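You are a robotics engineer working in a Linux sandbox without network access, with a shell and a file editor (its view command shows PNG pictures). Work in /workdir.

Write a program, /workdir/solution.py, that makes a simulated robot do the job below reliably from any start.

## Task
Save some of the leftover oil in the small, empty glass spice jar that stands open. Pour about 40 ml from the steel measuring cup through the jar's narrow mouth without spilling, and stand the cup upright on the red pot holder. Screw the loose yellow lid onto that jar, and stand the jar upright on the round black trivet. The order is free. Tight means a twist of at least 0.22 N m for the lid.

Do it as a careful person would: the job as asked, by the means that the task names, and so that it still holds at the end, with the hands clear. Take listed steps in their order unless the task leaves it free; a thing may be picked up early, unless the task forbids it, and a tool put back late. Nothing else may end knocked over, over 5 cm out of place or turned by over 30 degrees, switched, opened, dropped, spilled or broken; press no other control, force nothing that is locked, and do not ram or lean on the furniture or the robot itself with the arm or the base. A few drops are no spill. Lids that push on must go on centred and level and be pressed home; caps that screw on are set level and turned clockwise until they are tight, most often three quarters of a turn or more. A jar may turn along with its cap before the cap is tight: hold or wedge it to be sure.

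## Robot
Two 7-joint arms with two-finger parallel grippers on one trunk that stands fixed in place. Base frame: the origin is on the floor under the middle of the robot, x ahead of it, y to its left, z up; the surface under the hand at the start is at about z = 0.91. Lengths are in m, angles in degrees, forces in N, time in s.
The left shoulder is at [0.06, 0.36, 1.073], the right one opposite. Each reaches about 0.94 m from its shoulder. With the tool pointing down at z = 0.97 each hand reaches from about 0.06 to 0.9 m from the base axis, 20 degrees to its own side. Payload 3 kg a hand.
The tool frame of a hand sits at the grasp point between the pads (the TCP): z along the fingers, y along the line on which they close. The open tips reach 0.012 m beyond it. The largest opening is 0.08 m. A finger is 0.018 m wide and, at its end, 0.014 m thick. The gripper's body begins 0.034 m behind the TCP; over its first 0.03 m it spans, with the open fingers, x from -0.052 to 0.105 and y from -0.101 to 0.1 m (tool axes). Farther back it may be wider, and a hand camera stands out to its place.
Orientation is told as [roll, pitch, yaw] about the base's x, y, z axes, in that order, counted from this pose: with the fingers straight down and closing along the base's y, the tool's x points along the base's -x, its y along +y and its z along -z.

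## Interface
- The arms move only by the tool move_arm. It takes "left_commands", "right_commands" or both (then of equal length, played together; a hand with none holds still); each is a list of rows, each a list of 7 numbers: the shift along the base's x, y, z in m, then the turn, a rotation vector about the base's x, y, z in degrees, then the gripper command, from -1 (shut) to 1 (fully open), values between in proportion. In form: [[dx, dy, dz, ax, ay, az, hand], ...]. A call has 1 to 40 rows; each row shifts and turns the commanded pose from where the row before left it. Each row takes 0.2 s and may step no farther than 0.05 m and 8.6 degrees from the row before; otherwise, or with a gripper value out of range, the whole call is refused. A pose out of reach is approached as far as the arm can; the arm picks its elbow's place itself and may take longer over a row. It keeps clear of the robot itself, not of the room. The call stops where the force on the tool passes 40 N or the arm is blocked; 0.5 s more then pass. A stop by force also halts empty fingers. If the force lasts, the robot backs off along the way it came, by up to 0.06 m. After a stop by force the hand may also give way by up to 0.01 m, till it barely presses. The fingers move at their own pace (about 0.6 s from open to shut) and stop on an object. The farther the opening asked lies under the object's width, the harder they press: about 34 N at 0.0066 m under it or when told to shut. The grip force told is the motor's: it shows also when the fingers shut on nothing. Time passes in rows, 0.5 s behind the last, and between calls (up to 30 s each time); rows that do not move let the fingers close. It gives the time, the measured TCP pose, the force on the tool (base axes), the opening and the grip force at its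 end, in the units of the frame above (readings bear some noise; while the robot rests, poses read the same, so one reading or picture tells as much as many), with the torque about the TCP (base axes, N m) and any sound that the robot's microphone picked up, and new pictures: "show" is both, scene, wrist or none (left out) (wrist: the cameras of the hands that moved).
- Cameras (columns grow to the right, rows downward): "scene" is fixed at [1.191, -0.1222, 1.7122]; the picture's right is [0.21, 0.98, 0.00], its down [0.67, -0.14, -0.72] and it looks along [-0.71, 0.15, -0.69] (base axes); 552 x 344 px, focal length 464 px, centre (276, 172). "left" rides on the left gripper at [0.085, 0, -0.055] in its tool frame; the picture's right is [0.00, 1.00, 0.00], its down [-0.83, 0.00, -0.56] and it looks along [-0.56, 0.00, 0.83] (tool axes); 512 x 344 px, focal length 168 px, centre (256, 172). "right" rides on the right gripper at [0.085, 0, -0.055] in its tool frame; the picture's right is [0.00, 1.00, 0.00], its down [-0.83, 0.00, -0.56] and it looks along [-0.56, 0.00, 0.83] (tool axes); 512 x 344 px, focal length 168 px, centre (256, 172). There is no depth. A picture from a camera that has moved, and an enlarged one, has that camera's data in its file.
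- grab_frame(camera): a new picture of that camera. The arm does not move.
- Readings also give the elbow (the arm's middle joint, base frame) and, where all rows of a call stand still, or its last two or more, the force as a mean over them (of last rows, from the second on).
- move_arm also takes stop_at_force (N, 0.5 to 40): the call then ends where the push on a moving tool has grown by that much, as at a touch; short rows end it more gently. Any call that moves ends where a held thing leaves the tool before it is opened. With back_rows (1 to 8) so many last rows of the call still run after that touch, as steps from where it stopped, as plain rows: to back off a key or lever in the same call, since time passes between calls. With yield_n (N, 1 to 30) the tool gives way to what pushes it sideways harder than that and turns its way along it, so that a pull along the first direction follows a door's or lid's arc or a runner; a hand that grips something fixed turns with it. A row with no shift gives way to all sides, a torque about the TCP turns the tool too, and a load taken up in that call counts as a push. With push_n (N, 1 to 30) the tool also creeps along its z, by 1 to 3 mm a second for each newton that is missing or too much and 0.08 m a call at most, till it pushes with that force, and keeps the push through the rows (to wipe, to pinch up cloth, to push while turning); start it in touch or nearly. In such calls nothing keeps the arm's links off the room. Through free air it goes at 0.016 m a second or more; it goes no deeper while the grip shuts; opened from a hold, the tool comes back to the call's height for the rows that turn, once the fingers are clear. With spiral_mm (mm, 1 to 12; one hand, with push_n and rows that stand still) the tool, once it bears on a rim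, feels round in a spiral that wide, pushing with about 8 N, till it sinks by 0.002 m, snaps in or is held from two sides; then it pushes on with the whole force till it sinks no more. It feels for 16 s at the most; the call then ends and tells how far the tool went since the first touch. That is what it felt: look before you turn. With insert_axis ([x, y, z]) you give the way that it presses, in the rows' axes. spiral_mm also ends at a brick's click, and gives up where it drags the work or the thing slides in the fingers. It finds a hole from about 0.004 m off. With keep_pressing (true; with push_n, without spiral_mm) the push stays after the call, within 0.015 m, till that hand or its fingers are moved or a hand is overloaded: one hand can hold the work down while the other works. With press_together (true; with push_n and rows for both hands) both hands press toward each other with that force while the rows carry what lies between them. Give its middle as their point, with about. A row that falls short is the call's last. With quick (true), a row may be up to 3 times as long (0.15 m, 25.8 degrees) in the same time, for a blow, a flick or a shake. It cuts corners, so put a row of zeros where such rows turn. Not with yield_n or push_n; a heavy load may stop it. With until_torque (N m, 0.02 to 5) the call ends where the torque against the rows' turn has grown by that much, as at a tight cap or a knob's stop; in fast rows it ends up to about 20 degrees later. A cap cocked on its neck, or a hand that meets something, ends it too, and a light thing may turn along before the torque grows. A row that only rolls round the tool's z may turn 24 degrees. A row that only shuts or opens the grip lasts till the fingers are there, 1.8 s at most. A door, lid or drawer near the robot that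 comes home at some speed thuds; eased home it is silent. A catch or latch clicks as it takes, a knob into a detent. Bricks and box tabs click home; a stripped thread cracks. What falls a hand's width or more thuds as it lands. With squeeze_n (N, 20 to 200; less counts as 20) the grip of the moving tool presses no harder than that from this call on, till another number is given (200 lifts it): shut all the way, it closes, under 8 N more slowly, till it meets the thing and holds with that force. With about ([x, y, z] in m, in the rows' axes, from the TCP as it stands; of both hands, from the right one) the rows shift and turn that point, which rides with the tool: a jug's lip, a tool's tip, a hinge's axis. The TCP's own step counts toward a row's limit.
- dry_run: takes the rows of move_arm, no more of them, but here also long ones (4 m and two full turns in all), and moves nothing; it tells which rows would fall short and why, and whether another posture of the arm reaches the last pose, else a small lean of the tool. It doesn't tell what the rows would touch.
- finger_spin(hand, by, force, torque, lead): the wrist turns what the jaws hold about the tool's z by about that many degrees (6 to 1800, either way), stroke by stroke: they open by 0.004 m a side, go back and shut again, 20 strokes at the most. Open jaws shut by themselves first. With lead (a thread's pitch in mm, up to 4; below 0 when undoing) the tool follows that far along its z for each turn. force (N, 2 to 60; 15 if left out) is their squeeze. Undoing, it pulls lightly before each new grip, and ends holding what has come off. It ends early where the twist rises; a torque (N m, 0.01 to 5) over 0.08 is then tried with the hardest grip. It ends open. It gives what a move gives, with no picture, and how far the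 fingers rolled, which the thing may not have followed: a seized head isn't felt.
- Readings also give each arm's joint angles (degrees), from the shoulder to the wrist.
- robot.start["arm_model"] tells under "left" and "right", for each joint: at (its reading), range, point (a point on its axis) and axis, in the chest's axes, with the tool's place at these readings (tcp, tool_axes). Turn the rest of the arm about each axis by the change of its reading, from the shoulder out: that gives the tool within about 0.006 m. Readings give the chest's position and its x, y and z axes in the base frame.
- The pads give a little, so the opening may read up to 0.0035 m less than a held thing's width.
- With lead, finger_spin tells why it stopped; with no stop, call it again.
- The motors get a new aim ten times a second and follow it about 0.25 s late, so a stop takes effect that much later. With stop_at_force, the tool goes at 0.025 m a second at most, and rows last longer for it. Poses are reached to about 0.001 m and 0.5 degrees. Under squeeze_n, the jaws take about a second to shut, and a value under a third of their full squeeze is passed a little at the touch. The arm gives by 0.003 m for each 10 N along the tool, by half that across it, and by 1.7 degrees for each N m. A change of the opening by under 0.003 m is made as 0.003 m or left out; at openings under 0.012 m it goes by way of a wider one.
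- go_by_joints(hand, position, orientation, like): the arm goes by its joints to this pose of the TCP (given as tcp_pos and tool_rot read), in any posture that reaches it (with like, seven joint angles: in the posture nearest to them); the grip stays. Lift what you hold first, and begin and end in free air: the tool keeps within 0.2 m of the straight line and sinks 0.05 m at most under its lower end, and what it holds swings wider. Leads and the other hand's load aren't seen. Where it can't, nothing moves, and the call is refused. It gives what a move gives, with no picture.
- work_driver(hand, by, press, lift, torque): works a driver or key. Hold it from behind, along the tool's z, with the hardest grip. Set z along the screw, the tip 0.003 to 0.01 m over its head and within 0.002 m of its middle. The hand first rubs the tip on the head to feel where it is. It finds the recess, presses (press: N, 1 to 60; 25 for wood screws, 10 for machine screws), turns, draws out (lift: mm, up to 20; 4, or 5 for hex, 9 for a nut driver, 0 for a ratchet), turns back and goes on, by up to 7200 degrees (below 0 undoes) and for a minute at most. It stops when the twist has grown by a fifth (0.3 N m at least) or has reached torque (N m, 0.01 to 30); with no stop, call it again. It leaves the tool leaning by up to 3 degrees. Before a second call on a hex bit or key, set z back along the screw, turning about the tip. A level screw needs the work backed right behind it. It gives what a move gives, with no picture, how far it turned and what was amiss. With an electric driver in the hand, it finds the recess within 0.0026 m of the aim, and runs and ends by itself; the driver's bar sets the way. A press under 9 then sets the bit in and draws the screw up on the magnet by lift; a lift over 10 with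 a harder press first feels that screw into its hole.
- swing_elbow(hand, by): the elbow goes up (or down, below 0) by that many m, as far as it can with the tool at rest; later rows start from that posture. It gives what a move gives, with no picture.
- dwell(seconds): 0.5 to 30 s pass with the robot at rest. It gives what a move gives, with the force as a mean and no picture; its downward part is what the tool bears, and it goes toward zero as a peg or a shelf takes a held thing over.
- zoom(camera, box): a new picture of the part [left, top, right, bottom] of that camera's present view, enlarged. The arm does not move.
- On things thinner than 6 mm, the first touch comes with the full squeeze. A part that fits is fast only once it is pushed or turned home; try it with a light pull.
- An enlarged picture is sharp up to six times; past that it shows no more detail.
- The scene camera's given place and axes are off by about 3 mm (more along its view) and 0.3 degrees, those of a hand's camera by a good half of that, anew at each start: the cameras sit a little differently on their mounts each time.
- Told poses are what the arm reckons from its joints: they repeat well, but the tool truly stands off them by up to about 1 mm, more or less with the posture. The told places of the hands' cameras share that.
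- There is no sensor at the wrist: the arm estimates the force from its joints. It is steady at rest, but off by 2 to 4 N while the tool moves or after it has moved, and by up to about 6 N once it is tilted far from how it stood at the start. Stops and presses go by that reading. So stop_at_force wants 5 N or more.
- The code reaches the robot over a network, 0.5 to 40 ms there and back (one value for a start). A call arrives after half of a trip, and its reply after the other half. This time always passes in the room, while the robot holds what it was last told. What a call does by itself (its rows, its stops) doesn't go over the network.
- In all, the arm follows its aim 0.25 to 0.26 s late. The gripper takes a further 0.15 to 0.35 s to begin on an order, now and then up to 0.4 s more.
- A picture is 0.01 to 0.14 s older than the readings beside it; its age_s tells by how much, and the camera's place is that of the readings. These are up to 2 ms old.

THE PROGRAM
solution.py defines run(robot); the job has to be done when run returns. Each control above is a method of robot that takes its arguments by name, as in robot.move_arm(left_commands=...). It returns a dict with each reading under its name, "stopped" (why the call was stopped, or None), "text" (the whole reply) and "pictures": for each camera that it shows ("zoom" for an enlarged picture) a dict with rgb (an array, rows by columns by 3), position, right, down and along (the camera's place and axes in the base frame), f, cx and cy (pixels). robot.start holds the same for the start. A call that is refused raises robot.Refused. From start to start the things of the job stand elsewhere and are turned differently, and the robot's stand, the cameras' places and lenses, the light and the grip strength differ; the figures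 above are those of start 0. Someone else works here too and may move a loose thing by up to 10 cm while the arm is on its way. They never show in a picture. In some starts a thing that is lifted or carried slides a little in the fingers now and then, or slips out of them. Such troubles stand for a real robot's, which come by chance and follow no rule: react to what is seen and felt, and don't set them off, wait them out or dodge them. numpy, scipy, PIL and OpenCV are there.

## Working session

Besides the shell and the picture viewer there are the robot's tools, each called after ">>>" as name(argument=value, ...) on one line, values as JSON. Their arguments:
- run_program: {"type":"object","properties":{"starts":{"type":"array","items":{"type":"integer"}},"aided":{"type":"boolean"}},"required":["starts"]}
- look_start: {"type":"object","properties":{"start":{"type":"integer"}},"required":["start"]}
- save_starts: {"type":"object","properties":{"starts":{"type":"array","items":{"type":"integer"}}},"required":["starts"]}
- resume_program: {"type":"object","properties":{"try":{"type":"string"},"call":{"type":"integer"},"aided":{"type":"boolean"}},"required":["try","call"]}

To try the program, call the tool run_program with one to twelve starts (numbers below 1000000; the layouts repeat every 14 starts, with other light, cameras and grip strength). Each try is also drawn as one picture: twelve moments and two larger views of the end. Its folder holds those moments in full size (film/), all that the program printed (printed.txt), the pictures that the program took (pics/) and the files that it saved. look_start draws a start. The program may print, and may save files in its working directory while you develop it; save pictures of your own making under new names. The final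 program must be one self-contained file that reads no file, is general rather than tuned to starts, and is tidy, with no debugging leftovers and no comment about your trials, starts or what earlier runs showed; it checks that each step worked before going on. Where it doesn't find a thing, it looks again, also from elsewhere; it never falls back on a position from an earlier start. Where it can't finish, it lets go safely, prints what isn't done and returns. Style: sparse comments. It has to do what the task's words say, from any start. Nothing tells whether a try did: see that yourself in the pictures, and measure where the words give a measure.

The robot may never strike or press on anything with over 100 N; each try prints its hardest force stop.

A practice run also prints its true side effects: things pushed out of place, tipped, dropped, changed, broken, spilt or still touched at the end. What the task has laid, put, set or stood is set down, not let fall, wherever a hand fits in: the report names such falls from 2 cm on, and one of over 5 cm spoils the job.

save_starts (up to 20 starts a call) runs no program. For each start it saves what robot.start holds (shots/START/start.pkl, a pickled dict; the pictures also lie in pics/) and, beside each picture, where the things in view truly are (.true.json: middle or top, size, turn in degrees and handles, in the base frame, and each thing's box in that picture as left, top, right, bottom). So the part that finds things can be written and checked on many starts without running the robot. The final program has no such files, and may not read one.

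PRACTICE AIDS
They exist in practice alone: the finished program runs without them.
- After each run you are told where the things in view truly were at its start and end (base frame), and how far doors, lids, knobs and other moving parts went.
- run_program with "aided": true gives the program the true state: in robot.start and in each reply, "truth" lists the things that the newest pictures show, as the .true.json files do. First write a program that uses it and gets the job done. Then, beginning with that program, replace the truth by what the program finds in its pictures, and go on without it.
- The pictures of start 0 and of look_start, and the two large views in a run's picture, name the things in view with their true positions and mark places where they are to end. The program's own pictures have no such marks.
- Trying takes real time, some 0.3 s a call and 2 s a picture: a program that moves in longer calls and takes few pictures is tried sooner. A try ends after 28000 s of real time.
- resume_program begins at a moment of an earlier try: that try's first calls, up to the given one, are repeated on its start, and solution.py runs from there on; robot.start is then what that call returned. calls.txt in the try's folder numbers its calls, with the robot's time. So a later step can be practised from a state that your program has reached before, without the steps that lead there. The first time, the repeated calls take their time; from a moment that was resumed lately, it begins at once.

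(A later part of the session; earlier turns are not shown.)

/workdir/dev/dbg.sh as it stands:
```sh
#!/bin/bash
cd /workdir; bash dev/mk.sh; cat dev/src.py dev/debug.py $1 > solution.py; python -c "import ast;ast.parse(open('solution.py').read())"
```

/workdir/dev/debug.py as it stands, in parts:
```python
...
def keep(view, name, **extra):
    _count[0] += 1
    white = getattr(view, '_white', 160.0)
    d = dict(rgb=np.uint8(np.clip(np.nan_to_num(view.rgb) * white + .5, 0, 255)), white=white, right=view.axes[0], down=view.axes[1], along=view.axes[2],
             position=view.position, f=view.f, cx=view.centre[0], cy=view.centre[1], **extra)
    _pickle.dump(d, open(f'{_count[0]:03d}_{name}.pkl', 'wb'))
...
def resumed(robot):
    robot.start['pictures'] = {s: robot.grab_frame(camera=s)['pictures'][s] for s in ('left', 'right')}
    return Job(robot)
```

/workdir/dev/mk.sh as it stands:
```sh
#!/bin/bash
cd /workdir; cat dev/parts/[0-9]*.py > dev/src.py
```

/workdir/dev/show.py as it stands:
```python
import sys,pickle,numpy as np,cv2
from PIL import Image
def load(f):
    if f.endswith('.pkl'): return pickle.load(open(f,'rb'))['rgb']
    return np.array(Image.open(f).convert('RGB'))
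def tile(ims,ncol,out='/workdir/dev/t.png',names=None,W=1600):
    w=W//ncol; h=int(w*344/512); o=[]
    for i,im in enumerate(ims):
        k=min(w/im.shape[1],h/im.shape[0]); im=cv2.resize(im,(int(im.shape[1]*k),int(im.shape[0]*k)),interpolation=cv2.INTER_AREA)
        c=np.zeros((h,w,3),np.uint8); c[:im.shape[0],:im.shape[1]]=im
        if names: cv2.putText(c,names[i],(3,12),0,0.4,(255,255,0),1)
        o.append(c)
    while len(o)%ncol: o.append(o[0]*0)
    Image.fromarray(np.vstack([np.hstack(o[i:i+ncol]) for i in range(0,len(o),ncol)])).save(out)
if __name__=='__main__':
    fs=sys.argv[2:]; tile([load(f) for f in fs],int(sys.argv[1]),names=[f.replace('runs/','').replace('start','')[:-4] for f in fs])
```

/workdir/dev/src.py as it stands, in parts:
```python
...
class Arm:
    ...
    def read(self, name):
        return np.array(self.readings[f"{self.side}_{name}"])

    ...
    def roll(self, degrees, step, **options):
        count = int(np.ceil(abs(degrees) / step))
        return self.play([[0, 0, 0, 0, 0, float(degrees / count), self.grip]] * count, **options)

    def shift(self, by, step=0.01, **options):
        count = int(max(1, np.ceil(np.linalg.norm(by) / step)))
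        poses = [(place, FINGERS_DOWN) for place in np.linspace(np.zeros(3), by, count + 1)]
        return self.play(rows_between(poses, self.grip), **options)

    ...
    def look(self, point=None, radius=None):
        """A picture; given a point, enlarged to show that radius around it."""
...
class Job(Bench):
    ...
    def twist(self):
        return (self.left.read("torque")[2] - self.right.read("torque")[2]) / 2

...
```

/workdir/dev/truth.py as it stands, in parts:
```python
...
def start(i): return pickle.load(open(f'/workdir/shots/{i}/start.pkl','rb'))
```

>>> run_program(starts=[205,207,105,106,33,51013])

```text
start 205: the program ran to its end; ended at 470 s after 264 calls; force stops 0; side effects: none; picture: runs/040_start205/film.png
truly, at the start (base frame, m): measuring cup middle [0.441, -0.02, 0.936], turned -75.0 degrees; paprika jar middle [0.553, 0.009, 0.96], turned 10.0 degrees; pot holder middle [0.58, -0.24, 0.916], turned 90.0 degrees; trivet top [0.715, 0.293, 0.928], turned 10.0 degrees; lid middle [0.54, -0.38, 1.004], turned 90.0 degrees; oregano jar middle [0.54, -0.38, 0.96], turned 90.0 degrees; trivet middle [0.715, 0.293, 0.919], turned 10.0 degrees; lid middle [0.52, 0.17, 0.919], turned 90.0 degrees
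truly, at the end (base frame, m): measuring cup middle [0.596, -0.212, 0.947], turned 75.0 degrees; paprika jar middle [0.718, 0.294, 0.978], turned -163.0 degrees; pot holder middle [0.58, -0.24, 0.916], turned 90.0 degrees; trivet top [0.715, 0.293, 0.928], turned 10.0 degrees; lid middle [0.5, -0.7, 1.087], turned 90.0 degrees; pepper mill middle [0.48, -0.6, 1.0], turned 90.0 degrees; lid middle [0.54, -0.38, 1.004], turned 90.0 degrees; hot sauce bottle middle [0.5, -0.7, 1.001], turned 90.0 degrees; salt shaker middle [0.53, -0.52, 0.954], turned 90.0 degrees; oregano jar middle [0.54, -0.38, 0.96], turned 90.0 degrees
truly, parts that move: heat dial turns from 0 (shut) to 180 (open) degrees: 0 at the start, 0 to 0 on the way, 0 at the end; kitchen timer's dial turns from 0 (shut) to 355 (open) degrees: 0 at the start, 0 to 0 on the way, 0 at the end
The jar holds about 39 ml.
The lid is turned on with about 0.58 N m.
Done.

start 207: the program ran to its end; ended at 498 s after 272 calls; force stops 0; side effects: none; picture: runs/040_start207/film.png
truly, at the start (base frame, m): measuring cup middle [0.659, -0.057, 0.936], turned 105.0 degrees; paprika jar middle [0.768, 0.04, 0.96], turned -100.0 degrees; pot holder middle [0.63, -0.29, 0.916], turned 90.0 degrees; trivet top [0.747, 0.253, 0.928], turned 71.0 degrees; lid middle [0.59, -0.43, 1.004], turned 90.0 degrees; oregano jar middle [0.59, -0.43, 0.96], turned 90.0 degrees; lid middle [0.57, 0.12, 0.919], turned 90.0 degrees; trivet middle [0.747, 0.253, 0.919], turned 71.0 degrees
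truly, at the end (base frame, m): measuring cup middle [0.645, -0.264, 0.947], turned 75.0 degrees; paprika jar middle [0.748, 0.248, 0.978], turned 79.0 degrees; pot holder middle [0.63, -0.29, 0.916], turned 90.0 degrees; pepper mill middle [0.53, -0.65, 1.0], turned 90.0 degrees; lid middle [0.59, -0.43, 1.004], turned 90.0 degrees; salt shaker middle [0.58, -0.57, 0.954], turned 90.0 degrees; oregano jar middle [0.59, -0.43, 0.96], turned 90.0 degrees; hot sauce bottle middle [0.55, -0.75, 1.001], turned 90.0 degrees
truly, parts that move: heat dial turns from 0 (shut) to 180 (open) degrees: 0 at the start, 0 to 0 on the way, 0 at the end; kitchen timer's dial turns from 0 (shut) to 355 (open) degrees: 0 at the start, 0 to 0 on the way, 0 at the end
The jar holds about 39 ml.
The lid is turned on with about 0.67 N m.
Done.

start 105: the program ran to its end; ended at 469 s after 246 calls; force stops 0; side effects: none; picture: runs/040_start105/film.png
truly, at the start (base frame, m): measuring cup middle [0.551, -0.08, 0.936], turned -68.0 degrees; paprika jar middle [0.699, -0.009, 0.96], turned -30.0 degrees; pot holder middle [0.63, -0.29, 0.916], turned 90.0 degrees; trivet top [0.798, 0.217, 0.928], turned 83.0 degrees; lid middle [0.59, -0.43, 1.004], turned 90.0 degrees; oregano jar middle [0.59, -0.43, 0.96], turned 90.0 degrees; salt shaker middle [0.58, -0.57, 0.954], turned 90.0 degrees; glass lid middle [0.815, -0.52, 0.949], turned 115.0 degrees; lid middle [0.57, 0.12, 0.919], turned 90.0 degrees
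truly, at the end (base frame, m): measuring cup middle [0.647, -0.261, 0.947], turned 75.0 degrees; paprika jar middle [0.776, 0.22, 0.978], turned 122.0 degrees; pot holder middle [0.63, -0.29, 0.916], turned 90.0 degrees; trivet top [0.798, 0.217, 0.928], turned 83.0 degrees; pepper mill middle [0.53, -0.65, 1.0], turned 90.0 degrees; lid middle [0.59, -0.43, 1.004], turned 90.0 degrees; salt shaker middle [0.58, -0.57, 0.954], turned 90.0 degrees; oregano jar middle [0.59, -0.43, 0.96], turned 90.0 degrees
truly, parts that move: heat dial turns from 0 (shut) to 180 (open) degrees: 0 at the start, 0 to 0 on the way, 0 at the end; kitchen timer's dial turns from 0 (shut) to 355 (open) degrees: 0 at the start, 0 to 0 on the way, 0 at the end
The jar holds about 39 ml.
The lid is turned on with about 0.60 N m.
Done.

start 106: the program ran to its end; ended at 427 s after 238 calls; force stops 0; side effects: none; picture: runs/040_start106/film.png
truly, at the start (base frame, m): measuring cup middle [0.487, -0.132, 0.936], turned 3.0 degrees; paprika jar middle [0.564, 0.04, 0.96], turned -96.0 degrees; pot holder middle [0.58, -0.29, 0.916], turned 90.0 degrees; trivet top [0.623, 0.274, 0.928], turned 152.0 degrees; trivet middle [0.623, 0.274, 0.919], turned 152.0 degrees; lid middle [0.54, -0.43, 1.004], turned 90.0 degrees; lid middle [0.52, 0.12, 0.919], turned 90.0 degrees; oregano jar middle [0.54, -0.43, 0.96], turned 90.0 degrees
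truly, at the end (base frame, m): measuring cup middle [0.597, -0.258, 0.947], turned 75.0 degrees; paprika jar middle [0.626, 0.269, 0.978], turned 107.0 degrees; pot holder middle [0.58, -0.29, 0.916], turned 90.0 degrees; trivet top [0.623, 0.274, 0.928], turned 152.0 degrees; lid middle [0.54, -0.43, 1.004], turned 90.0 degrees; pepper mill middle [0.48, -0.65, 1.0], turned 90.0 degrees; salt shaker middle [0.53, -0.57, 0.954], turned 90.0 degrees; oregano jar middle [0.54, -0.43, 0.96], turned 90.0 degrees; hot sauce bottle middle [0.5, -0.75, 1.001], turned 90.0 degrees
truly, parts that move: heat dial turns from 0 (shut) to 180 (open) degrees: 0 at the start, 0 to 0 on the way, 0 at the end; kitchen timer's dial turns from 0 (shut) to 355 (open) degrees: 0 at the start, 0 to 0 on the way, 0 at the end
The jar holds about 39 ml.
The lid is turned on with about 0.61 N m.
Done.

start 33: the program ran to its end; ended at 521 s after 298 calls; force stops 0; side effects: none; picture: runs/040_start33/film.png
truly, at the start (base frame, m): measuring cup middle [0.603, -0.022, 0.936], turned -140.0 degrees; paprika jar middle [0.794, 0.037, 0.96], turned -112.0 degrees; pot holder middle [0.63, -0.29, 0.916], turned 90.0 degrees; trivet top [0.729, 0.235, 0.928], turned -13.0 degrees; lid middle [0.59, -0.43, 1.004], turned 90.0 degrees; oregano jar middle [0.59, -0.43, 0.96], turned 90.0 degrees; lid middle [0.57, 0.12, 0.919], turned 90.0 degrees; trivet middle [0.729, 0.235, 0.919], turned -13.0 degrees; salt shaker middle [0.58, -0.57, 0.954], turned 90.0 degrees
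truly, at the end (base frame, m): measuring cup middle [0.642, -0.261, 0.947], turned 75.0 degrees; paprika jar middle [0.732, 0.236, 0.978], turned 78.0 degrees; pot holder middle [0.63, -0.29, 0.916], turned 90.0 degrees; trivet top [0.729, 0.235, 0.928], turned -13.0 degrees; lid middle [0.55, -0.75, 1.087], turned 90.0 degrees; pepper mill middle [0.53, -0.65, 1.0], turned 90.0 degrees; lid middle [0.59, -0.43, 1.004], turned 90.0 degrees; salt shaker middle [0.58, -0.57, 0.954], turned 90.0 degrees; oregano jar middle [0.59, -0.43, 0.96], turned 90.0 degrees; hot sauce bottle middle [0.55, -0.75, 1.001], turned 90.0 degrees
truly, parts that move: heat dial turns from 0 (shut) to 180 (open) degrees: 0 at the start, 0 to 0 on the way, 0 at the end; kitchen timer's dial turns from 0 (shut) to 355 (open) degrees: 0 at the start, 0 to 0 on the way, 0 at the end
The jar holds about 39 ml.
The lid is turned on with about 0.52 N m.
Done.

start 51013: the program ran to its end; ended at 495 s after 271 calls; force stops 0; side effects: none; picture: runs/040_start51013/film.png
truly, at the start (base frame, m): measuring cup middle [0.659, -0.057, 0.936], turned 105.0 degrees; paprika jar middle [0.768, 0.04, 0.96], turned -100.0 degrees; pot holder middle [0.63, -0.29, 0.916], turned 90.0 degrees; trivet top [0.747, 0.253, 0.928], turned 71.0 degrees; lid middle [0.59, -0.43, 1.004], turned 90.0 degrees; oregano jar middle [0.59, -0.43, 0.96], turned 90.0 degrees; lid middle [0.57, 0.12, 0.919], turned 90.0 degrees
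truly, at the end (base frame, m): measuring cup middle [0.643, -0.263, 0.947], turned 74.0 degrees; paprika jar middle [0.749, 0.254, 0.978], turned 78.0 degrees; pot holder middle [0.63, -0.29, 0.916], turned 90.0 degrees; trivet top [0.747, 0.253, 0.928], turned 71.0 degrees; lid middle [0.55, -0.75, 1.087], turned 90.0 degrees; pepper mill middle [0.53, -0.65, 1.0], turned 90.0 degrees; lid middle [0.59, -0.43, 1.004], turned 90.0 degrees; salt shaker middle [0.58, -0.57, 0.954], turned 90.0 degrees; oregano jar middle [0.59, -0.43, 0.96], turned 90.0 degrees
truly, parts that move: heat dial turns from 0 (shut) to 180 (open) degrees: 0 at the start, 0 to 0 on the way, 0 at the end; kitchen timer's dial turns from 0 (shut) to 355 (open) degrees: 0 at the start, 0 to 0 on the way, 0 at the end
The jar holds about 39 ml.
The lid is turned on with about 0.56 N m.
Done.
```

>>> run_program(starts=[260000,260001,260002,260003,260004,260005,260006,260007,260008,260009,260010,260011])

```text
start 260000: the program ran to its end; ended at 503 s after 274 calls; force stops 0; side effects: none; picture: runs/041_start260000/film.png
truly, at the start (base frame, m): measuring cup middle [0.455, -0.063, 0.936], turned -36.0 degrees; paprika jar middle [0.717, 0.169, 0.96], turned 18.0 degrees; pot holder middle [0.58, -0.29, 0.916], turned 90.0 degrees; trivet top [0.49, 0.274, 0.928], turned -156.0 degrees; trivet middle [0.49, 0.274, 0.919], turned -156.0 degrees; lid middle [0.54, -0.43, 1.004], turned 90.0 degrees; lid middle [0.52, 0.12, 0.919], turned 90.0 degrees; oregano jar middle [0.54, -0.43, 0.96], turned 90.0 degrees
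truly, at the end (base frame, m): measuring cup middle [0.597, -0.264, 0.947], turned 75.0 degrees; paprika jar middle [0.491, 0.269, 0.978], turned 176.0 degrees; pot holder middle [0.58, -0.29, 0.916], turned 90.0 degrees; trivet top [0.49, 0.274, 0.928], turned -156.0 degrees; lid middle [0.54, -0.43, 1.004], turned 90.0 degrees; pepper mill middle [0.48, -0.65, 1.0], turned 90.0 degrees; lid middle [0.491, 0.269, 1.022], turned 106.0 degrees; salt shaker middle [0.53, -0.57, 0.954], turned 90.0 degrees; oregano jar middle [0.54, -0.43, 0.96], turned 90.0 degrees
truly, parts that move: kitchen timer's dial turns from 0 (shut) to 355 (open) degrees: 0 at the start, 0 to 0 on the way, 0 at the end; heat dial turns from 0 (shut) to 180 (open) degrees: 0 at the start, 0 to 0 on the way, 0 at the end
The jar holds about 38 ml.
The lid is turned on with about 0.49 N m.
Done.

start 260001: the program ran to its end; ended at 457 s after 239 calls; force stops 0; side effects: none; picture: runs/041_start260001/film.png
truly, at the start (base frame, m): measuring cup middle [0.551, -0.08, 0.936], turned -68.0 degrees; paprika jar middle [0.699, -0.009, 0.96], turned -30.0 degrees; pot holder middle [0.63, -0.29, 0.916], turned 90.0 degrees; trivet top [0.798, 0.217, 0.928], turned 83.0 degrees; lid middle [0.59, -0.43, 1.004], turned 90.0 degrees; lid middle [0.57, 0.12, 0.919], turned 90.0 degrees; trivet middle [0.798, 0.217, 0.919], turned 83.0 degrees; oregano jar middle [0.59, -0.43, 0.96], turned 90.0 degrees
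truly, at the end (base frame, m): measuring cup middle [0.645, -0.261, 0.947], turned 75.0 degrees; paprika jar middle [0.775, 0.224, 0.978], turned 153.0 degrees; pot holder middle [0.63, -0.29, 0.916], turned 90.0 degrees; trivet top [0.798, 0.217, 0.928], turned 83.0 degrees; pepper mill middle [0.53, -0.65, 1.0], turned 90.0 degrees; lid middle [0.59, -0.43, 1.004], turned 90.0 degrees; salt shaker middle [0.58, -0.57, 0.954], turned 90.0 degrees; oregano jar middle [0.59, -0.43, 0.96], turned 90.0 degrees; hot sauce bottle middle [0.55, -0.75, 1.001], turned 90.0 degrees
truly, parts that move: heat dial turns from 0 (shut) to 180 (open) degrees: 0 at the start, 0 to 0 on the way, 0 at the end; kitchen timer's dial turns from 0 (shut) to 355 (open) degrees: 0 at the start, 0 to 0 on the way, 0 at the end
The jar holds about 41 ml.
The lid is turned on with about 0.61 N m.
Done.

start 260002: the program ran to its end; ended at 445 s after 248 calls; force stops 0; side effects: none; picture: runs/041_start260002/film.png
truly, at the start (base frame, m): measuring cup middle [0.487, -0.132, 0.936], turned 3.0 degrees; paprika jar middle [0.564, 0.04, 0.96], turned -96.0 degrees; pot holder middle [0.58, -0.29, 0.916], turned 90.0 degrees; trivet top [0.623, 0.274, 0.928], turned 152.0 degrees; lid middle [0.54, -0.43, 1.004], turned 90.0 degrees; oregano jar middle [0.54, -0.43, 0.96], turned 90.0 degrees; trivet middle [0.623, 0.274, 0.919], turned 152.0 degrees; lid middle [0.52, 0.12, 0.919], turned 90.0 degrees; salt shaker middle [0.53, -0.57, 0.954], turned 90.0 degrees
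truly, at the end (base frame, m): measuring cup middle [0.595, -0.26, 0.947], turned 76.0 degrees; paprika jar middle [0.625, 0.275, 0.978], turned 94.0 degrees; pot holder middle [0.58, -0.29, 0.916], turned 90.0 degrees; trivet top [0.623, 0.274, 0.928], turned 152.0 degrees; lid middle [0.5, -0.75, 1.087], turned 90.0 degrees; lid middle [0.54, -0.43, 1.004], turned 90.0 degrees; pepper mill middle [0.48, -0.65, 1.0], turned 90.0 degrees; salt shaker middle [0.53, -0.57, 0.954], turned 90.0 degrees; oregano jar middle [0.54, -0.43, 0.96], turned 90.0 degrees
truly, parts that move: heat dial turns from 0 (shut) to 180 (open) degrees: 0 at the start, 0 to 0 on the way, 0 at the end; kitchen timer's dial turns from 0 (shut) to 355 (open) degrees: 0 at the start, 0 to 0 on the way, 0 at the end
The jar holds about 41 ml.
The lid is turned on with about 0.35 N m.
Done.

start 260003: the program ran to its end; ended at 482 s after 270 calls; force stops 0; side effects: none; picture: runs/041_start260003/film.png
truly, at the start (base frame, m): measuring cup middle [0.441, -0.02, 0.936], turned -75.0 degrees; paprika jar middle [0.553, 0.009, 0.96], turned 10.0 degrees; pot holder middle [0.58, -0.24, 0.916], turned 90.0 degrees; trivet top [0.715, 0.293, 0.928], turned 10.0 degrees; lid middle [0.54, -0.38, 1.004], turned 90.0 degrees; lid middle [0.52, 0.17, 0.919], turned 90.0 degrees; oregano jar middle [0.54, -0.38, 0.96], turned 90.0 degrees
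truly, at the end (base frame, m): measuring cup middle [0.596, -0.213, 0.947], turned 74.0 degrees; paprika jar middle [0.714, 0.289, 0.978], turned -162.0 degrees; pot holder middle [0.58, -0.24, 0.916], turned 90.0 degrees; trivet top [0.715, 0.293, 0.928], turned 10.0 degrees; pepper mill middle [0.48, -0.6, 1.0], turned 90.0 degrees; lid middle [0.54, -0.38, 1.004], turned 90.0 degrees; hot sauce bottle middle [0.5, -0.7, 1.001], turned 90.0 degrees; salt shaker middle [0.53, -0.52, 0.954], turned 90.0 degrees; oregano jar middle [0.54, -0.38, 0.96], turned 90.0 degrees
truly, parts that move: heat dial turns from 0 (shut) to 180 (open) degrees: 0 at the start, 0 to 0 on the way, 0 at the end; kitchen timer's dial turns from 0 (shut) to 355 (open) degrees: 0 at the start, 0 to 0 on the way, 0 at the end
The jar holds about 39 ml.
The lid is turned on with about 0.47 N m.
Done.

start 260004: the program ran to its end; ended at 513 s after 296 calls; force stops 0; side effects: none; picture: runs/041_start260004/film.png
truly, at the start (base frame, m): measuring cup middle [0.583, -0.082, 0.936], turned -122.0 degrees; paprika jar middle [0.758, -0.015, 0.96], turned -18.0 degrees; pot holder middle [0.63, -0.29, 0.916], turned 90.0 degrees; trivet top [0.77, 0.26, 0.928], turned 64.0 degrees; lid middle [0.59, -0.43, 1.004], turned 90.0 degrees; oregano jar middle [0.59, -0.43, 0.96], turned 90.0 degrees; lid middle [0.57, 0.12, 0.919], turned 90.0 degrees
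truly, at the end (base frame, m): measuring cup middle [0.644, -0.257, 0.947], turned 75.0 degrees; paprika jar middle [0.771, 0.261, 0.978], turned 175.0 degrees; pot holder middle [0.63, -0.29, 0.916], turned 90.0 degrees; trivet top [0.77, 0.26, 0.928], turned 64.0 degrees; pepper mill middle [0.53, -0.65, 1.0], turned 90.0 degrees; lid middle [0.59, -0.43, 1.004], turned 90.0 degrees; salt shaker middle [0.58, -0.57, 0.954], turned 90.0 degrees; oregano jar middle [0.59, -0.43, 0.96], turned 90.0 degrees
truly, parts that move: heat dial turns from 0 (shut) to 180 (open) degrees: 0 at the start, 0 to 0 on the way, 0 at the end; kitchen timer's dial turns from 0 (shut) to 355 (open) degrees: 0 at the start, 0 to 0 on the way, 0 at the end
The jar holds about 40 ml.
The lid is turned on with about 0.42 N m.
Done.

start 260005: the program ran to its end; ended at 502 s after 271 calls; force stops 0; side effects: none; picture: runs/041_start260005/film.png
truly, at the start (base frame, m): measuring cup middle [0.659, -0.057, 0.936], turned 105.0 degrees; paprika jar middle [0.768, 0.04, 0.96], turned -100.0 degrees; pot holder middle [0.63, -0.29, 0.916], turned 90.0 degrees; trivet top [0.747, 0.253, 0.928], turned 71.0 degrees; lid middle [0.59, -0.43, 1.004], turned 90.0 degrees; trivet middle [0.747, 0.253, 0.919], turned 71.0 degrees; lid middle [0.57, 0.12, 0.919], turned 90.0 degrees; oregano jar middle [0.59, -0.43, 0.96], turned 90.0 degrees
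truly, at the end (base frame, m): measuring cup middle [0.647, -0.261, 0.947], turned 75.0 degrees; paprika jar middle [0.748, 0.252, 0.978], turned 79.0 degrees; pot holder middle [0.63, -0.29, 0.916], turned 90.0 degrees; trivet top [0.747, 0.253, 0.928], turned 71.0 degrees; pepper mill middle [0.53, -0.65, 1.0], turned 90.0 degrees; lid middle [0.59, -0.43, 1.004], turned 90.0 degrees; salt shaker middle [0.58, -0.57, 0.954], turned 90.0 degrees; oregano jar middle [0.59, -0.43, 0.96], turned 90.0 degrees
truly, parts that move: heat dial turns from 0 (shut) to 180 (open) degrees: 0 at the start, 0 to 0 on the way, 0 at the end; kitchen timer's dial turns from 0 (shut) to 355 (open) degrees: 0 at the start, 0 to 0 on the way, 0 at the end
The jar holds about 40 ml.
The lid is turned on with about 0.52 N m.
Done.

start 260006: the program ran to its end; ended at 489 s after 273 calls; force stops 0; side effects: none; picture: runs/041_start260006/film.png
truly, at the start (base frame, m): measuring cup middle [0.74, -0.129, 0.936], turned -126.0 degrees; paprika jar middle [0.787, 0.09, 0.96], turned 98.0 degrees; pot holder middle [0.63, -0.34, 0.916], turned 90.0 degrees; trivet top [0.669, 0.244, 0.928], turned -8.0 degrees; trivet middle [0.669, 0.244, 0.919], turned -8.0 degrees; lid middle [0.57, 0.07, 0.919], turned 90.0 degrees; lid middle [0.59, -0.48, 1.004], turned 90.0 degrees
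truly, at the end (base frame, m): measuring cup middle [0.649, -0.311, 0.947], turned 75.0 degrees; paprika jar middle [0.673, 0.24, 0.978], turned -74.0 degrees; pot holder middle [0.63, -0.34, 0.916], turned 90.0 degrees; trivet top [0.669, 0.244, 0.928], turned -8.0 degrees; lid middle [0.59, -0.48, 1.004], turned 90.0 degrees; pepper mill middle [0.53, -0.7, 1.0], turned 90.0 degrees; oregano jar middle [0.59, -0.48, 0.96], turned 90.0 degrees; salt shaker middle [0.58, -0.62, 0.954], turned 90.0 degrees
truly, parts that move: heat dial turns from 0 (shut) to 180 (open) degrees: 0 at the start, 0 to 0 on the way, 0 at the end; kitchen timer's dial turns from 0 (shut) to 355 (open) degrees: 0 at the start, 0 to 0 on the way, 0 at the end
The jar holds about 40 ml.
The lid is turned on with about 0.51 N m.
Done.

start 260007: the program ran to its end; ended at 963 s after 711 calls; force stops 0; side effects: spice jar tipped; spice jar was dropped, not set down; picture: runs/041_start260007/film.png
truly, at the start (base frame, m): measuring cup middle [0.485, -0.022, 0.936], turned -90.0 degrees; paprika jar middle [0.629, 0.002, 0.96], turned 162.0 degrees; pot holder middle [0.63, -0.29, 0.916], turned 90.0 degrees; trivet top [0.786, 0.239, 0.928], turned -107.0 degrees; lid middle [0.59, -0.43, 1.004], turned 90.0 degrees; oregano jar middle [0.59, -0.43, 0.96], turned 90.0 degrees; lid middle [0.57, 0.12, 0.919], turned 90.0 degrees; salt shaker middle [0.58, -0.57, 0.954], turned 90.0 degrees
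truly, at the end (base frame, m): measuring cup middle [0.647, -0.261, 0.947], turned 75.0 degrees; paprika jar middle [0.51, 0.224, 0.932], turned 41.0 degrees; pot holder middle [0.63, -0.29, 0.916], turned 90.0 degrees; trivet top [0.786, 0.239, 0.928], turned -107.0 degrees; pepper mill middle [0.53, -0.65, 1.0], turned 90.0 degrees; lid middle [0.59, -0.43, 1.004], turned 90.0 degrees; salt shaker middle [0.58, -0.57, 0.954], turned 90.0 degrees; oregano jar middle [0.59, -0.43, 0.96], turned 90.0 degrees
truly, parts that move: heat dial turns from 0 (shut) to 180 (open) degrees: 0 at the start, 0 to 0 on the way, 0 at the end
The jar holds about 40 ml.
Trouble: stopped in row 4 (left hand): the held thing left the tool.
Trouble: the lid slipped out of the hand.
Trouble: the cap was not found.
Trouble: the cap was not found.
Trouble: the cap was not found.
Trouble: the cap was not found.
Trouble: the cap was not found.
Trouble: the cap was not found.
Not done: screwing the lid on, standing the jar on the trivet, the last check of the cup.

start 260008: the program ran to its end; ended at 468 s after 241 calls; force stops 0; side effects: none; picture: runs/041_start260008/film.png
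truly, at the start (base frame, m): measuring cup middle [0.466, -0.008, 0.936], turned -79.0 degrees; paprika jar middle [0.683, 0.045, 0.96], turned 35.0 degrees; pot holder middle [0.484, -0.272, 0.916], turned -13.0 degrees; trivet top [0.718, 0.281, 0.928], turned 23.0 degrees; lid middle [0.54, -0.43, 1.004], turned 90.0 degrees; lid middle [0.52, 0.12, 0.919], turned 90.0 degrees
truly, at the end (base frame, m): measuring cup middle [0.486, -0.255, 0.947], turned 75.0 degrees; paprika jar middle [0.716, 0.283, 0.978], turned -132.0 degrees; pot holder middle [0.484, -0.272, 0.916], turned -13.0 degrees; trivet top [0.718, 0.281, 0.928], turned 23.0 degrees; lid middle [0.5, -0.75, 1.087], turned 90.0 degrees; lid middle [0.54, -0.43, 1.004], turned 90.0 degrees; pepper mill middle [0.48, -0.65, 1.0], turned 90.0 degrees; salt shaker middle [0.53, -0.57, 0.954], turned 90.0 degrees; oregano jar middle [0.54, -0.43, 0.96], turned 90.0 degrees; hot sauce bottle middle [0.5, -0.75, 1.001], turned 90.0 degrees
truly, parts that move: heat dial turns from 0 (shut) to 180 (open) degrees: 0 at the start, 0 to 0 on the way, 0 at the end; kitchen timer's dial turns from 0 (shut) to 355 (open) degrees: 0 at the start, 0 to 0 on the way, 0 at the end
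The jar holds about 41 ml.
The lid is turned on with about 0.53 N m.
Done.

start 260009: the program ran to its end; ended at 510 s after 273 calls; force stops 0; side effects: none; picture: runs/041_start260009/film.png
truly, at the start (base frame, m): measuring cup middle [0.679, -0.052, 0.936], turned 1.0 degrees; paprika jar middle [0.525, 0.224, 0.96], turned -126.0 degrees; pot holder middle [0.58, -0.29, 0.916], turned 90.0 degrees; trivet top [0.754, 0.271, 0.928], turned 148.0 degrees; lid middle [0.52, 0.12, 0.919], turned 90.0 degrees; lid middle [0.54, -0.43, 1.004], turned 90.0 degrees; trivet middle [0.754, 0.271, 0.919], turned 148.0 degrees
truly, at the end (base frame, m): measuring cup middle [0.593, -0.262, 0.947], turned 75.0 degrees; paprika jar middle [0.745, 0.267, 0.978], turned 48.0 degrees; pot holder middle [0.58, -0.29, 0.916], turned 90.0 degrees; trivet top [0.754, 0.271, 0.928], turned 148.0 degrees; lid middle [0.54, -0.43, 1.004], turned 90.0 degrees; pepper mill middle [0.48, -0.65, 1.0], turned 90.0 degrees; salt shaker middle [0.53, -0.57, 0.954], turned 90.0 degrees; oregano jar middle [0.54, -0.43, 0.96], turned 90.0 degrees
truly, parts that move: heat dial turns from 0 (shut) to 180 (open) degrees: 0 at the start, 0 to 0 on the way, 0 at the end; kitchen timer's dial turns from 0 (shut) to 355 (open) degrees: 0 at the start, 0 to 0 on the way, 0 at the end
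The jar holds about 39 ml.
The lid is turned on with about 0.47 N m.
Done.

start 260010: the program ran to its end; ended at 454 s after 242 calls; force stops 0; side effects: none; picture: runs/041_start260010/film.png
truly, at the start (base frame, m): measuring cup middle [0.684, -0.072, 0.936], turned -105.0 degrees; paprika jar middle [0.439, -0.032, 0.96], turned 164.0 degrees; pot holder middle [0.58, -0.34, 0.916], turned 90.0 degrees; trivet top [0.703, 0.206, 0.928], turned -98.0 degrees; lid middle [0.54, -0.48, 1.004], turned 90.0 degrees; lid middle [0.52, 0.07, 0.919], turned 90.0 degrees; oregano jar middle [0.54, -0.48, 0.96], turned 90.0 degrees; trivet middle [0.703, 0.206, 0.919], turned -98.0 degrees
truly, at the end (base frame, m): measuring cup middle [0.597, -0.311, 0.947], turned 75.0 degrees; paprika jar middle [0.703, 0.207, 0.978], turned 19.0 degrees; pot holder middle [0.58, -0.34, 0.916], turned 90.0 degrees; trivet top [0.703, 0.206, 0.928], turned -98.0 degrees; lid middle [0.54, -0.48, 1.004], turned 90.0 degrees; pepper mill middle [0.48, -0.7, 1.0], turned 90.0 degrees; oregano jar middle [0.54, -0.48, 0.96], turned 90.0 degrees; salt shaker middle [0.53, -0.62, 0.954], turned 90.0 degrees
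truly, parts that move: heat dial turns from 0 (shut) to 180 (open) degrees: 0 at the start, 0 to 0 on the way, 0 at the end; kitchen timer's dial turns from 0 (shut) to 355 (open) degrees: 0 at the start, 0 to 0 on the way, 0 at the end
The jar holds about 38 ml.
The lid is turned on with about 0.46 N m.
Done.

start 260011: the program ran to its end; ended at 497 s after 274 calls; force stops 0; side effects: none; picture: runs/041_start260011/film.png
truly, at the start (base frame, m): measuring cup middle [0.406, 0.008, 0.936], turned 162.0 degrees; paprika jar middle [0.386, 0.151, 0.96], turned 133.0 degrees; pot holder middle [0.484, -0.213, 0.916], turned -17.0 degrees; trivet top [0.629, 0.232, 0.928], turned -59.0 degrees; lid middle [0.47, 0.12, 0.919], turned 90.0 degrees; trivet middle [0.629, 0.232, 0.919], turned -59.0 degrees; lid middle [0.49, -0.43, 1.004], turned 90.0 degrees
truly, at the end (base frame, m): measuring cup middle [0.483, -0.198, 0.947], turned 75.0 degrees; paprika jar middle [0.636, 0.237, 0.978], turned -51.0 degrees; pot holder middle [0.484, -0.213, 0.916], turned -17.0 degrees; trivet top [0.629, 0.232, 0.928], turned -59.0 degrees; lid middle [0.49, -0.43, 1.004], turned 90.0 degrees; pepper mill middle [0.43, -0.65, 1.0], turned 90.0 degrees; salt shaker middle [0.48, -0.57, 0.954], turned 90.0 degrees; oregano jar middle [0.49, -0.43, 0.96], turned 90.0 degrees
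truly, parts that move: heat dial turns from 0 (shut) to 180 (open) degrees: 0 at the start, 0 to 0 on the way, 0 at the end; kitchen timer's dial turns from 0 (shut) to 355 (open) degrees: 0 at the start, 0 to 0 on the way, 0 at the end
The jar holds about 40 ml.
The lid is turned on with about 0.51 N m.
Done.
```

>>> run_program(starts=[260012,260013])

```text
start 260012: the program ran to its end; ended at 436 s after 242 calls; force stops 0; side effects: none; picture: runs/042_start260012/film.png
truly, at the start (base frame, m): measuring cup middle [0.442, 0.011, 0.936], turned 46.0 degrees; paprika jar middle [0.57, 0.062, 0.96], turned 164.0 degrees; pot holder middle [0.53, -0.24, 0.916], turned 90.0 degrees; trivet top [0.563, 0.347, 0.928], turned -110.0 degrees; lid middle [0.47, 0.17, 0.919], turned 90.0 degrees; trivet middle [0.563, 0.347, 0.919], turned -110.0 degrees; lid middle [0.49, -0.38, 1.004], turned 90.0 degrees; oregano jar middle [0.49, -0.38, 0.96], turned 90.0 degrees
truly, at the end (base frame, m): measuring cup middle [0.546, -0.21, 0.947], turned 75.0 degrees; paprika jar middle [0.566, 0.35, 0.978], turned -14.0 degrees; pot holder middle [0.53, -0.24, 0.916], turned 90.0 degrees; trivet top [0.563, 0.347, 0.928], turned -110.0 degrees; pepper mill middle [0.43, -0.6, 1.0], turned 90.0 degrees; lid middle [0.49, -0.38, 1.004], turned 90.0 degrees; salt shaker middle [0.48, -0.52, 0.954], turned 90.0 degrees; hot sauce bottle middle [0.45, -0.7, 1.001], turned 90.0 degrees; lid middle [0.566, 0.35, 1.022], turned 97.0 degrees; oregano jar middle [0.49, -0.38, 0.96], turned 90.0 degrees
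truly, parts that move: heat dial turns from 0 (shut) to 180 (open) degrees: 0 at the start, 0 to 0 on the way, 0 at the end; kitchen timer's dial turns from 0 (shut) to 355 (open) degrees: 0 at the start, 0 to 0 on the way, 0 at the end
The jar holds about 39 ml.
The lid is turned on with about 0.49 N m.
Done.

start 260013: the program ran to its end; ended at 495 s after 274 calls; force stops 0; side effects: none; picture: runs/042_start260013/film.png
truly, at the start (base frame, m): measuring cup middle [0.603, -0.022, 0.936], turned -140.0 degrees; paprika jar middle [0.794, 0.037, 0.96], turned -113.0 degrees; pot holder middle [0.63, -0.29, 0.916], turned 90.0 degrees; trivet top [0.729, 0.235, 0.928], turned -14.0 degrees; lid middle [0.59, -0.43, 1.004], turned 90.0 degrees; lid middle [0.57, 0.12, 0.919], turned 90.0 degrees; oregano jar middle [0.59, -0.43, 0.96], turned 90.0 degrees; trivet middle [0.729, 0.235, 0.919], turned -14.0 degrees
truly, at the end (base frame, m): measuring cup middle [0.645, -0.26, 0.947], turned 74.0 degrees; paprika jar middle [0.733, 0.233, 0.978], turned 64.0 degrees; pot holder middle [0.63, -0.29, 0.916], turned 90.0 degrees; trivet top [0.729, 0.235, 0.928], turned -13.0 degrees; lid middle [0.55, -0.75, 1.087], turned 90.0 degrees; pepper mill middle [0.53, -0.65, 1.0], turned 90.0 degrees; lid middle [0.59, -0.43, 1.004], turned 90.0 degrees; salt shaker middle [0.58, -0.57, 0.954], turned 90.0 degrees; oregano jar middle [0.59, -0.43, 0.96], turned 90.0 degrees; hot sauce bottle middle [0.55, -0.75, 1.001], turned 90.0 degrees
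truly, parts that move: heat dial turns from 0 (shut) to 180 (open) degrees: 0 at the start, 0 to 0 on the way, 0 at the end; kitchen timer's dial turns from 0 (shut) to 355 (open) degrees: 0 at the start, 0 to 0 on the way, 0 at the end
The jar holds about 41 ml.
The lid is turned on with about 0.54 N m.
Done.
```

```bash
cd /workdir; cp solution.py dev/bak/final_v2.py; cp -r dev/parts dev/bak/parts_v3; d=runs/041_start260007; sed -n 160,232p $d/calls.txt | awk '{printf "%s:%s:%s ",$1,$2,$4}'; echo; python - <<'E'
import glob,json
fs=sorted(glob.glob('/workdir/runs/041_start260007/pics/*.json'))
for f in fs[38:60]: print(f.split('/')[-1][:-5], json.load(open(f))['position'], end=' | ')
E
```

```text
160:333.2:move_arm 161:334.5:move_arm 162:335.6:move_arm 163:336.4:move_arm 164:337.5:move_arm 165:338.8:move_arm 166:340.6:move_arm 167:341.9:move_arm 168:344.0:go_by_joints 169:344.8:move_arm 170:347.4:go_by_joints 171:348.7:move_arm 172:349.7:dwell 173:349.8:zoom 174:351.3:move_arm 175:352.4:dwell 176:352.4:zoom 177:356.1:move_arm 178:357.0:move_arm 179:358.1:dwell 180:358.1:zoom 181:358.9:move_arm 182:362.2:move_arm 183:363.2:dwell 184:363.2:zoom 185:364.0:move_arm 186:365.9:move_arm 187:367.5:move_arm 188:369.0:move_arm 189:372.9:move_arm 190:373.8:move_arm 191:374.9:dwell 192:374.9:zoom 193:375.9:dwell 194:375.9:zoom 195:377.1:move_arm 196:379.3:move_arm 197:381.0:move_arm 198:383.6:move_arm 199:384.9:move_arm 200:386.0:move_arm 201:387.6:move_arm 202:394.1:move_arm 203:395.9:move_arm 204:396.6:move_arm 205:405.1:move_arm 206:409.9:move_arm 207:410.9:dwell 208:410.9:zoom 209:413.1:go_by_joints 210:413.8:move_arm 211:416.9:move_arm 212:418.4:move_arm 213:421.4:move_arm 214:423.0:move_arm 215:424.1:move_arm 216:425.3:move_arm 217:426.4:move_arm 218:427.5:move_arm 219:428.8:move_arm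 220:430.0:move_arm 221:431.1:move_arm 222:432.3:move_arm 223:433.4:move_arm 224:434.5:move_arm 225:436.3:move_arm 226:437.4:move_arm 227:438.5:move_arm 228:439.7:move_arm 229:440.8:move_arm 230:442.0:move_arm 231:443.2:move_arm 232:444.3:move_arm 
168_right [0.617, -0.3668, 1.2258] | 171_zoom [0.6143, -0.3815, 1.2175] | 179_zoom [0.6311, 0.0051, 1.1651] | 182_zoom [0.5671, 0.1205, 1.1646] | 186_zoom [0.5558, 0.2068, 1.0787] | 191_zoom [0.5559, 0.2059, 1.0137] | 207_zoom [0.6298, 0.0051, 1.1649] | 210_zoom [0.5706, 0.1224, 1.1639] | 214_zoom [0.5612, 0.2106, 1.079] | 219_zoom [0.5608, 0.2094, 1.0141] | 227_zoom [0.559, -0.041, 1.104] | 229_zoom [0.559, -0.041, 1.104] | 245_zoom [0.4743, 0.1437, 1.1844] | 305_zoom [0.6285, 0.0031, 1.2203] | 308_zoom [0.6692, 0.0175, 1.22] | 310_left [0.6692, 0.0175, 1.22] | 313_zoom [0.503, -0.0213, 1.2204] | 316_zoom [0.4651, -0.0496, 1.2206] | 322_left [0.3652, 0.2001, 1.3546] | 326_left [0.435, -0.0189, 1.3545] | 329_zoom [0.7295, -0.0182, 1.2205] | 332_zoom [0.7515, 0.0219, 1.2196] | 
```

```bash
cd /workdir; d=runs/041_start260007; sed -n 232,275p $d/calls.txt | awk '{printf "%s:%s:%s ",$1,$2,substr($4,1,4)}'; echo; ls $d/film; python dev/show.py 3 $d/pics/245_zoom.png $d/pics/310_left.png $d/pics/322_left.png
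```

```text
232:444.3:move 233:445.4:move 234:446.6:move 235:447.7:move 236:448.8:move 237:449.9:move 238:451.8:move 239:453.4:move 240:454.7:move 241:455.8:move 242:457.4:move 243:459.1:move 244:460.8:move 245:462.5:move 246:465.1:move 247:465.8:move 248:467.7:move 249:468.9:move 250:469.8:move 251:471.1:move 252:474.4:move 253:475.1:move 254:475.9:move 255:478.1:go_b 256:478.9:move 257:480.3:move 258:481.6:move 259:482.8:move 260:485.3:go_b 261:486.8:move 262:490.0:go_b 263:491.7:move 264:492.7:dwel 265:492.7:zoom 266:493.8:move 267:494.8:dwel 268:494.8:zoom 269:496.0:dwel 270:496.0:grab 271:497.6:move 272:498.7:dwel 273:498.7:zoom 274:499.8:move 275:500.8:dwel 
00_0s.png
01_40s.png
02_63s.png
03_111s.png
04_170s.png
05_245s.png
06_309s.png
07_428s.png
08_587s.png
09_760s.png
10_843s.png
11_963s.png
```

View /workdir/dev/t.png

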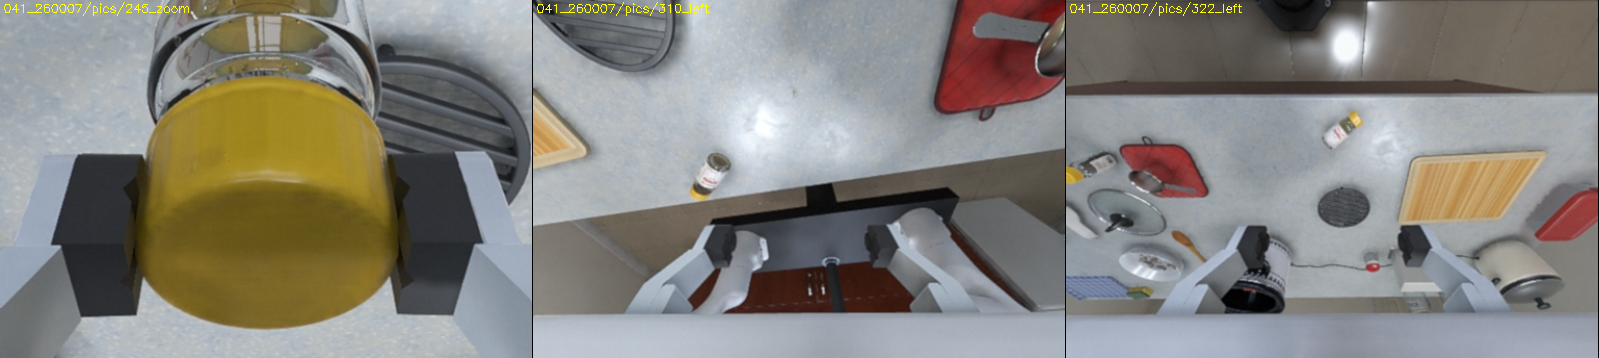

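```bash
cd /workdir; cat > dev/p_vice.py <<'E'


def run(robot):
    job = resumed(robot); L, R = job.left, job.right; L.grip = R.grip = -1.0
    def line(k, r=None):
        print(k, 'L', L.place, f'{L.yaw:.0f} w {float(L.read("width")):.4f} g {float(L.read("gripper_force"))}', L.read('contact_force'), 'R w', R.read('width'), R.read('contact_force'), f'tw {job.twist():.2f}', (r['stopped'] or '')[:60] if r else '')
    line('start'); keep(R.look(), 'r0')
    for k in range(32):
        r = L.roll(-6, 2, squeeze_n=20)
        if k < 2 or k % 3 == 0 or r['stopped']: line(k, r)
        if k in (9, 12, 22, 31): L.look(); R.look()
    L.shift(np.zeros(3), squeeze_n=200); line('end')
E
bash dev/dbg.sh dev/p_vice.py
```

```text
(no output)
```

>>> resume_program(try="041_start260007", call=214)

```text
start 260007: the program ran to its end; ended at 471 s after 53 calls; force stops 0; side effects: spice jar is still touched; spice jar/cap is still touched; picture: runs/043_start260007/film.png
truly, at the start (base frame, m): measuring cup middle [0.485, -0.022, 0.936], turned -90.0 degrees; paprika jar middle [0.629, 0.002, 0.96], turned 162.0 degrees; pot holder middle [0.63, -0.29, 0.916], turned 90.0 degrees; trivet top [0.786, 0.239, 0.928], turned -107.0 degrees; lid middle [0.59, -0.43, 1.004], turned 90.0 degrees; oregano jar middle [0.59, -0.43, 0.96], turned 90.0 degrees; lid middle [0.57, 0.12, 0.919], turned 90.0 degrees; salt shaker middle [0.58, -0.57, 0.954], turned 90.0 degrees
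truly, at the end (base frame, m): measuring cup middle [0.647, -0.261, 0.947], turned 75.0 degrees; paprika jar middle [0.559, 0.15, 1.079], turned -26.0 degrees; pot holder middle [0.63, -0.29, 0.916], turned 90.0 degrees; trivet top [0.786, 0.239, 0.928], turned -107.0 degrees; lid middle [0.561, 0.15, 1.124], turned 114.0 degrees; trivet middle [0.786, 0.239, 0.919], turned -107.0 degrees
truly, parts that move: heat dial turns from 0 (shut) to 180 (open) degrees: 0 at the start, 0 to 0 on the way, 0 at the end
start L [0.5586 0.15   1.1305] 5 w 0.0378 g 29.1 [-3.5  1.3 -0.4] R w 0.0422 [ 2.1 -1.1  0.4] tw 0.11 
0 L [0.5589 0.1501 1.1301] -1 w 0.0381 g 17.8 [-3.8 -1.4 -0.9] R w 0.0422 [ 2.1 -0.5  1.3] tw 0.16 
1 L [0.5591 0.1499 1.1302] -7 w 0.0381 g 18.0 [-4.8 -0.4 -0.2] R w 0.0422 [ 2.9 -1.6  0.7] tw 0.19 
3 L [0.5588 0.1502 1.1302] -19 w 0.0381 g 17.5 [-4.5 -2.1 -1.2] R w 0.0422 [ 3.2 -0.6  2.2] tw 0.18 
6 L [0.559  0.1501 1.1306] -36 w 0.0381 g 17.8 [-6.9 -0.6 -0.2] R w 0.0422 [ 5.  -0.1  2.2] tw 0.46 
9 L [0.5593 0.1506 1.1305] -54 w 0.0384 g 18.7 [-3.1  0.8  0. ] R w 0.0413 [ 4.3 -3.   0.7] tw 0.46 
12 L [0.5584 0.15   1.1305] -73 w 0.0384 g 16.0 [-3.   0.  -2.5] R w 0.0413 [5.1 1.8 0.1] tw 0.23 
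15 L [0.5587 0.1495 1.1304] -90 w 0.0387 g 17.2 [-5.8 -0.9 -1.7] R w 0.0413 [ 7.4  0.9 -0.1] tw 0.40 
18 L [0.5581 0.1501 1.1305] -108 w 0.0384 g 16.0 [-6.4  0.6 -1.6] R w 0.0416 [ 7.6 -0.4  1. ] tw 0.45 
21 L [0.5577 0.1495 1.1305] -127 w 0.0384 g 16.2 [-9.7 -1.4 -2.5] R w 0.0416 [ 8.8 -1.2  1.9] tw 0.41 
24 L [0.5578 0.1509 1.1302] -144 w 0.0384 g 16.3 [-8.4  1.6 -0.9] R w 0.0429 [ 7.1 -2.3  1. ] tw 0.53 
27 L [0.5585 0.1514 1.1301] -163 w 0.0387 g 16.7 [-7.3  2.2 -0.1] R w 0.0429 [ 6.6 -3.7  0.9] tw 0.28 
30 L [0.5593 0.1513 1.1304] -181 w 0.0387 g 17.3 [-4.3  4.5 -2.9] R w 0.0429 [ 2.3 -4.7 -0.3] tw 0.40 
end L [0.5595 0.1508 1.1303] -186 w 0.0384 g 28.2 [-4.6  5.  -0.8] R w 0.0429 [ 3.7 -3.5  0.5] tw 0.49
```

```bash
cd /workdir; cat > dev/p_vice.py <<'E'


def run(robot):
    print(robot.start['text'][:900].replace('\n', ' | '))
    job = resumed(robot); L, R = job.left, job.right; L.grip = R.grip = -1.0
    L.look(); R.look()
E
bash dev/dbg.sh dev/p_vice.py
```

```text
(no output)
```

>>> resume_program(try="041_start260007", call=247)

```text
start 260007: the program ran to its end; ended at 468 s after 6 calls; force stops 0; side effects: spice jar is still touched; spice jar/cap is still touched; picture: runs/044_start260007/film.png
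truly, at the start (base frame, m): measuring cup middle [0.485, -0.022, 0.936], turned -90.0 degrees; paprika jar middle [0.629, 0.002, 0.96], turned 162.0 degrees; pot holder middle [0.63, -0.29, 0.916], turned 90.0 degrees; trivet top [0.786, 0.239, 0.928], turned -107.0 degrees; lid middle [0.59, -0.43, 1.004], turned 90.0 degrees; oregano jar middle [0.59, -0.43, 0.96], turned 90.0 degrees; lid middle [0.57, 0.12, 0.919], turned 90.0 degrees; salt shaker middle [0.58, -0.57, 0.954], turned 90.0 degrees
truly, at the end (base frame, m): measuring cup middle [0.647, -0.261, 0.947], turned 75.0 degrees; paprika jar middle [0.571, 0.147, 1.078], turned -11.0 degrees; pot holder middle [0.63, -0.29, 0.916], turned 90.0 degrees; trivet top [0.786, 0.239, 0.928], turned -107.0 degrees; lid middle [0.582, 0.143, 1.121], turned 128.0 degrees; trivet middle [0.786, 0.239, 0.919], turned -107.0 degrees
time: 465.8 | left_tcp_pos: [0.554, 0.1479, 1.133] | left_tool_rot: [0.4, -0.4, 172.5] | left_contact_force: [-8.6, -0.1, -2.2] | left_mean force: [-8.47, -0.15, -2.24] | left_torque: [-0.05, -0.18, 0.03] | left_width: 0.0 | left_gripper_force: 22.8 | left_joint angles: [6.5, -3.9, 16.2, 113.7, 1.7, 70.4, -165.5] | left_elbow: [0.1141, 0.331, 1.394] | right_tcp_pos: [0.5666, 0.1454, 1.0535] | right_tool_rot: [85.4, -87.0, 8.8] | right_contact_force: [6.0, 1.7, 0.2] | right_mean force: [5.99, 1.71, 0.28] | right_torque: [0.21, 0.37, 0.16] | right_width: 0.0454 | right_gripper_force: 28.6 | right_joint angles: [26.2, 26.0, 7.3, 107.3, 108.2, 67.4, -134.5] | right_elbow: [0.246, -0.257, 1.321] | left joints allow a turn about the tool's z of: [40.0, -280.0] | chest position: [0.0, -0.0, 1.073] | chest axes: [[1.0, 0.0, 0.0], [0.0, 1.0, 0.0], [0.0, 0.0, 1.0]]
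```

```bash
cd /workdir; d=$(ls -d runs/044*); python dev/show.py 3 $d/001*.pkl $d/002*.pkl runs/043_start260007/001*.pkl
```

```text
(no output)
```

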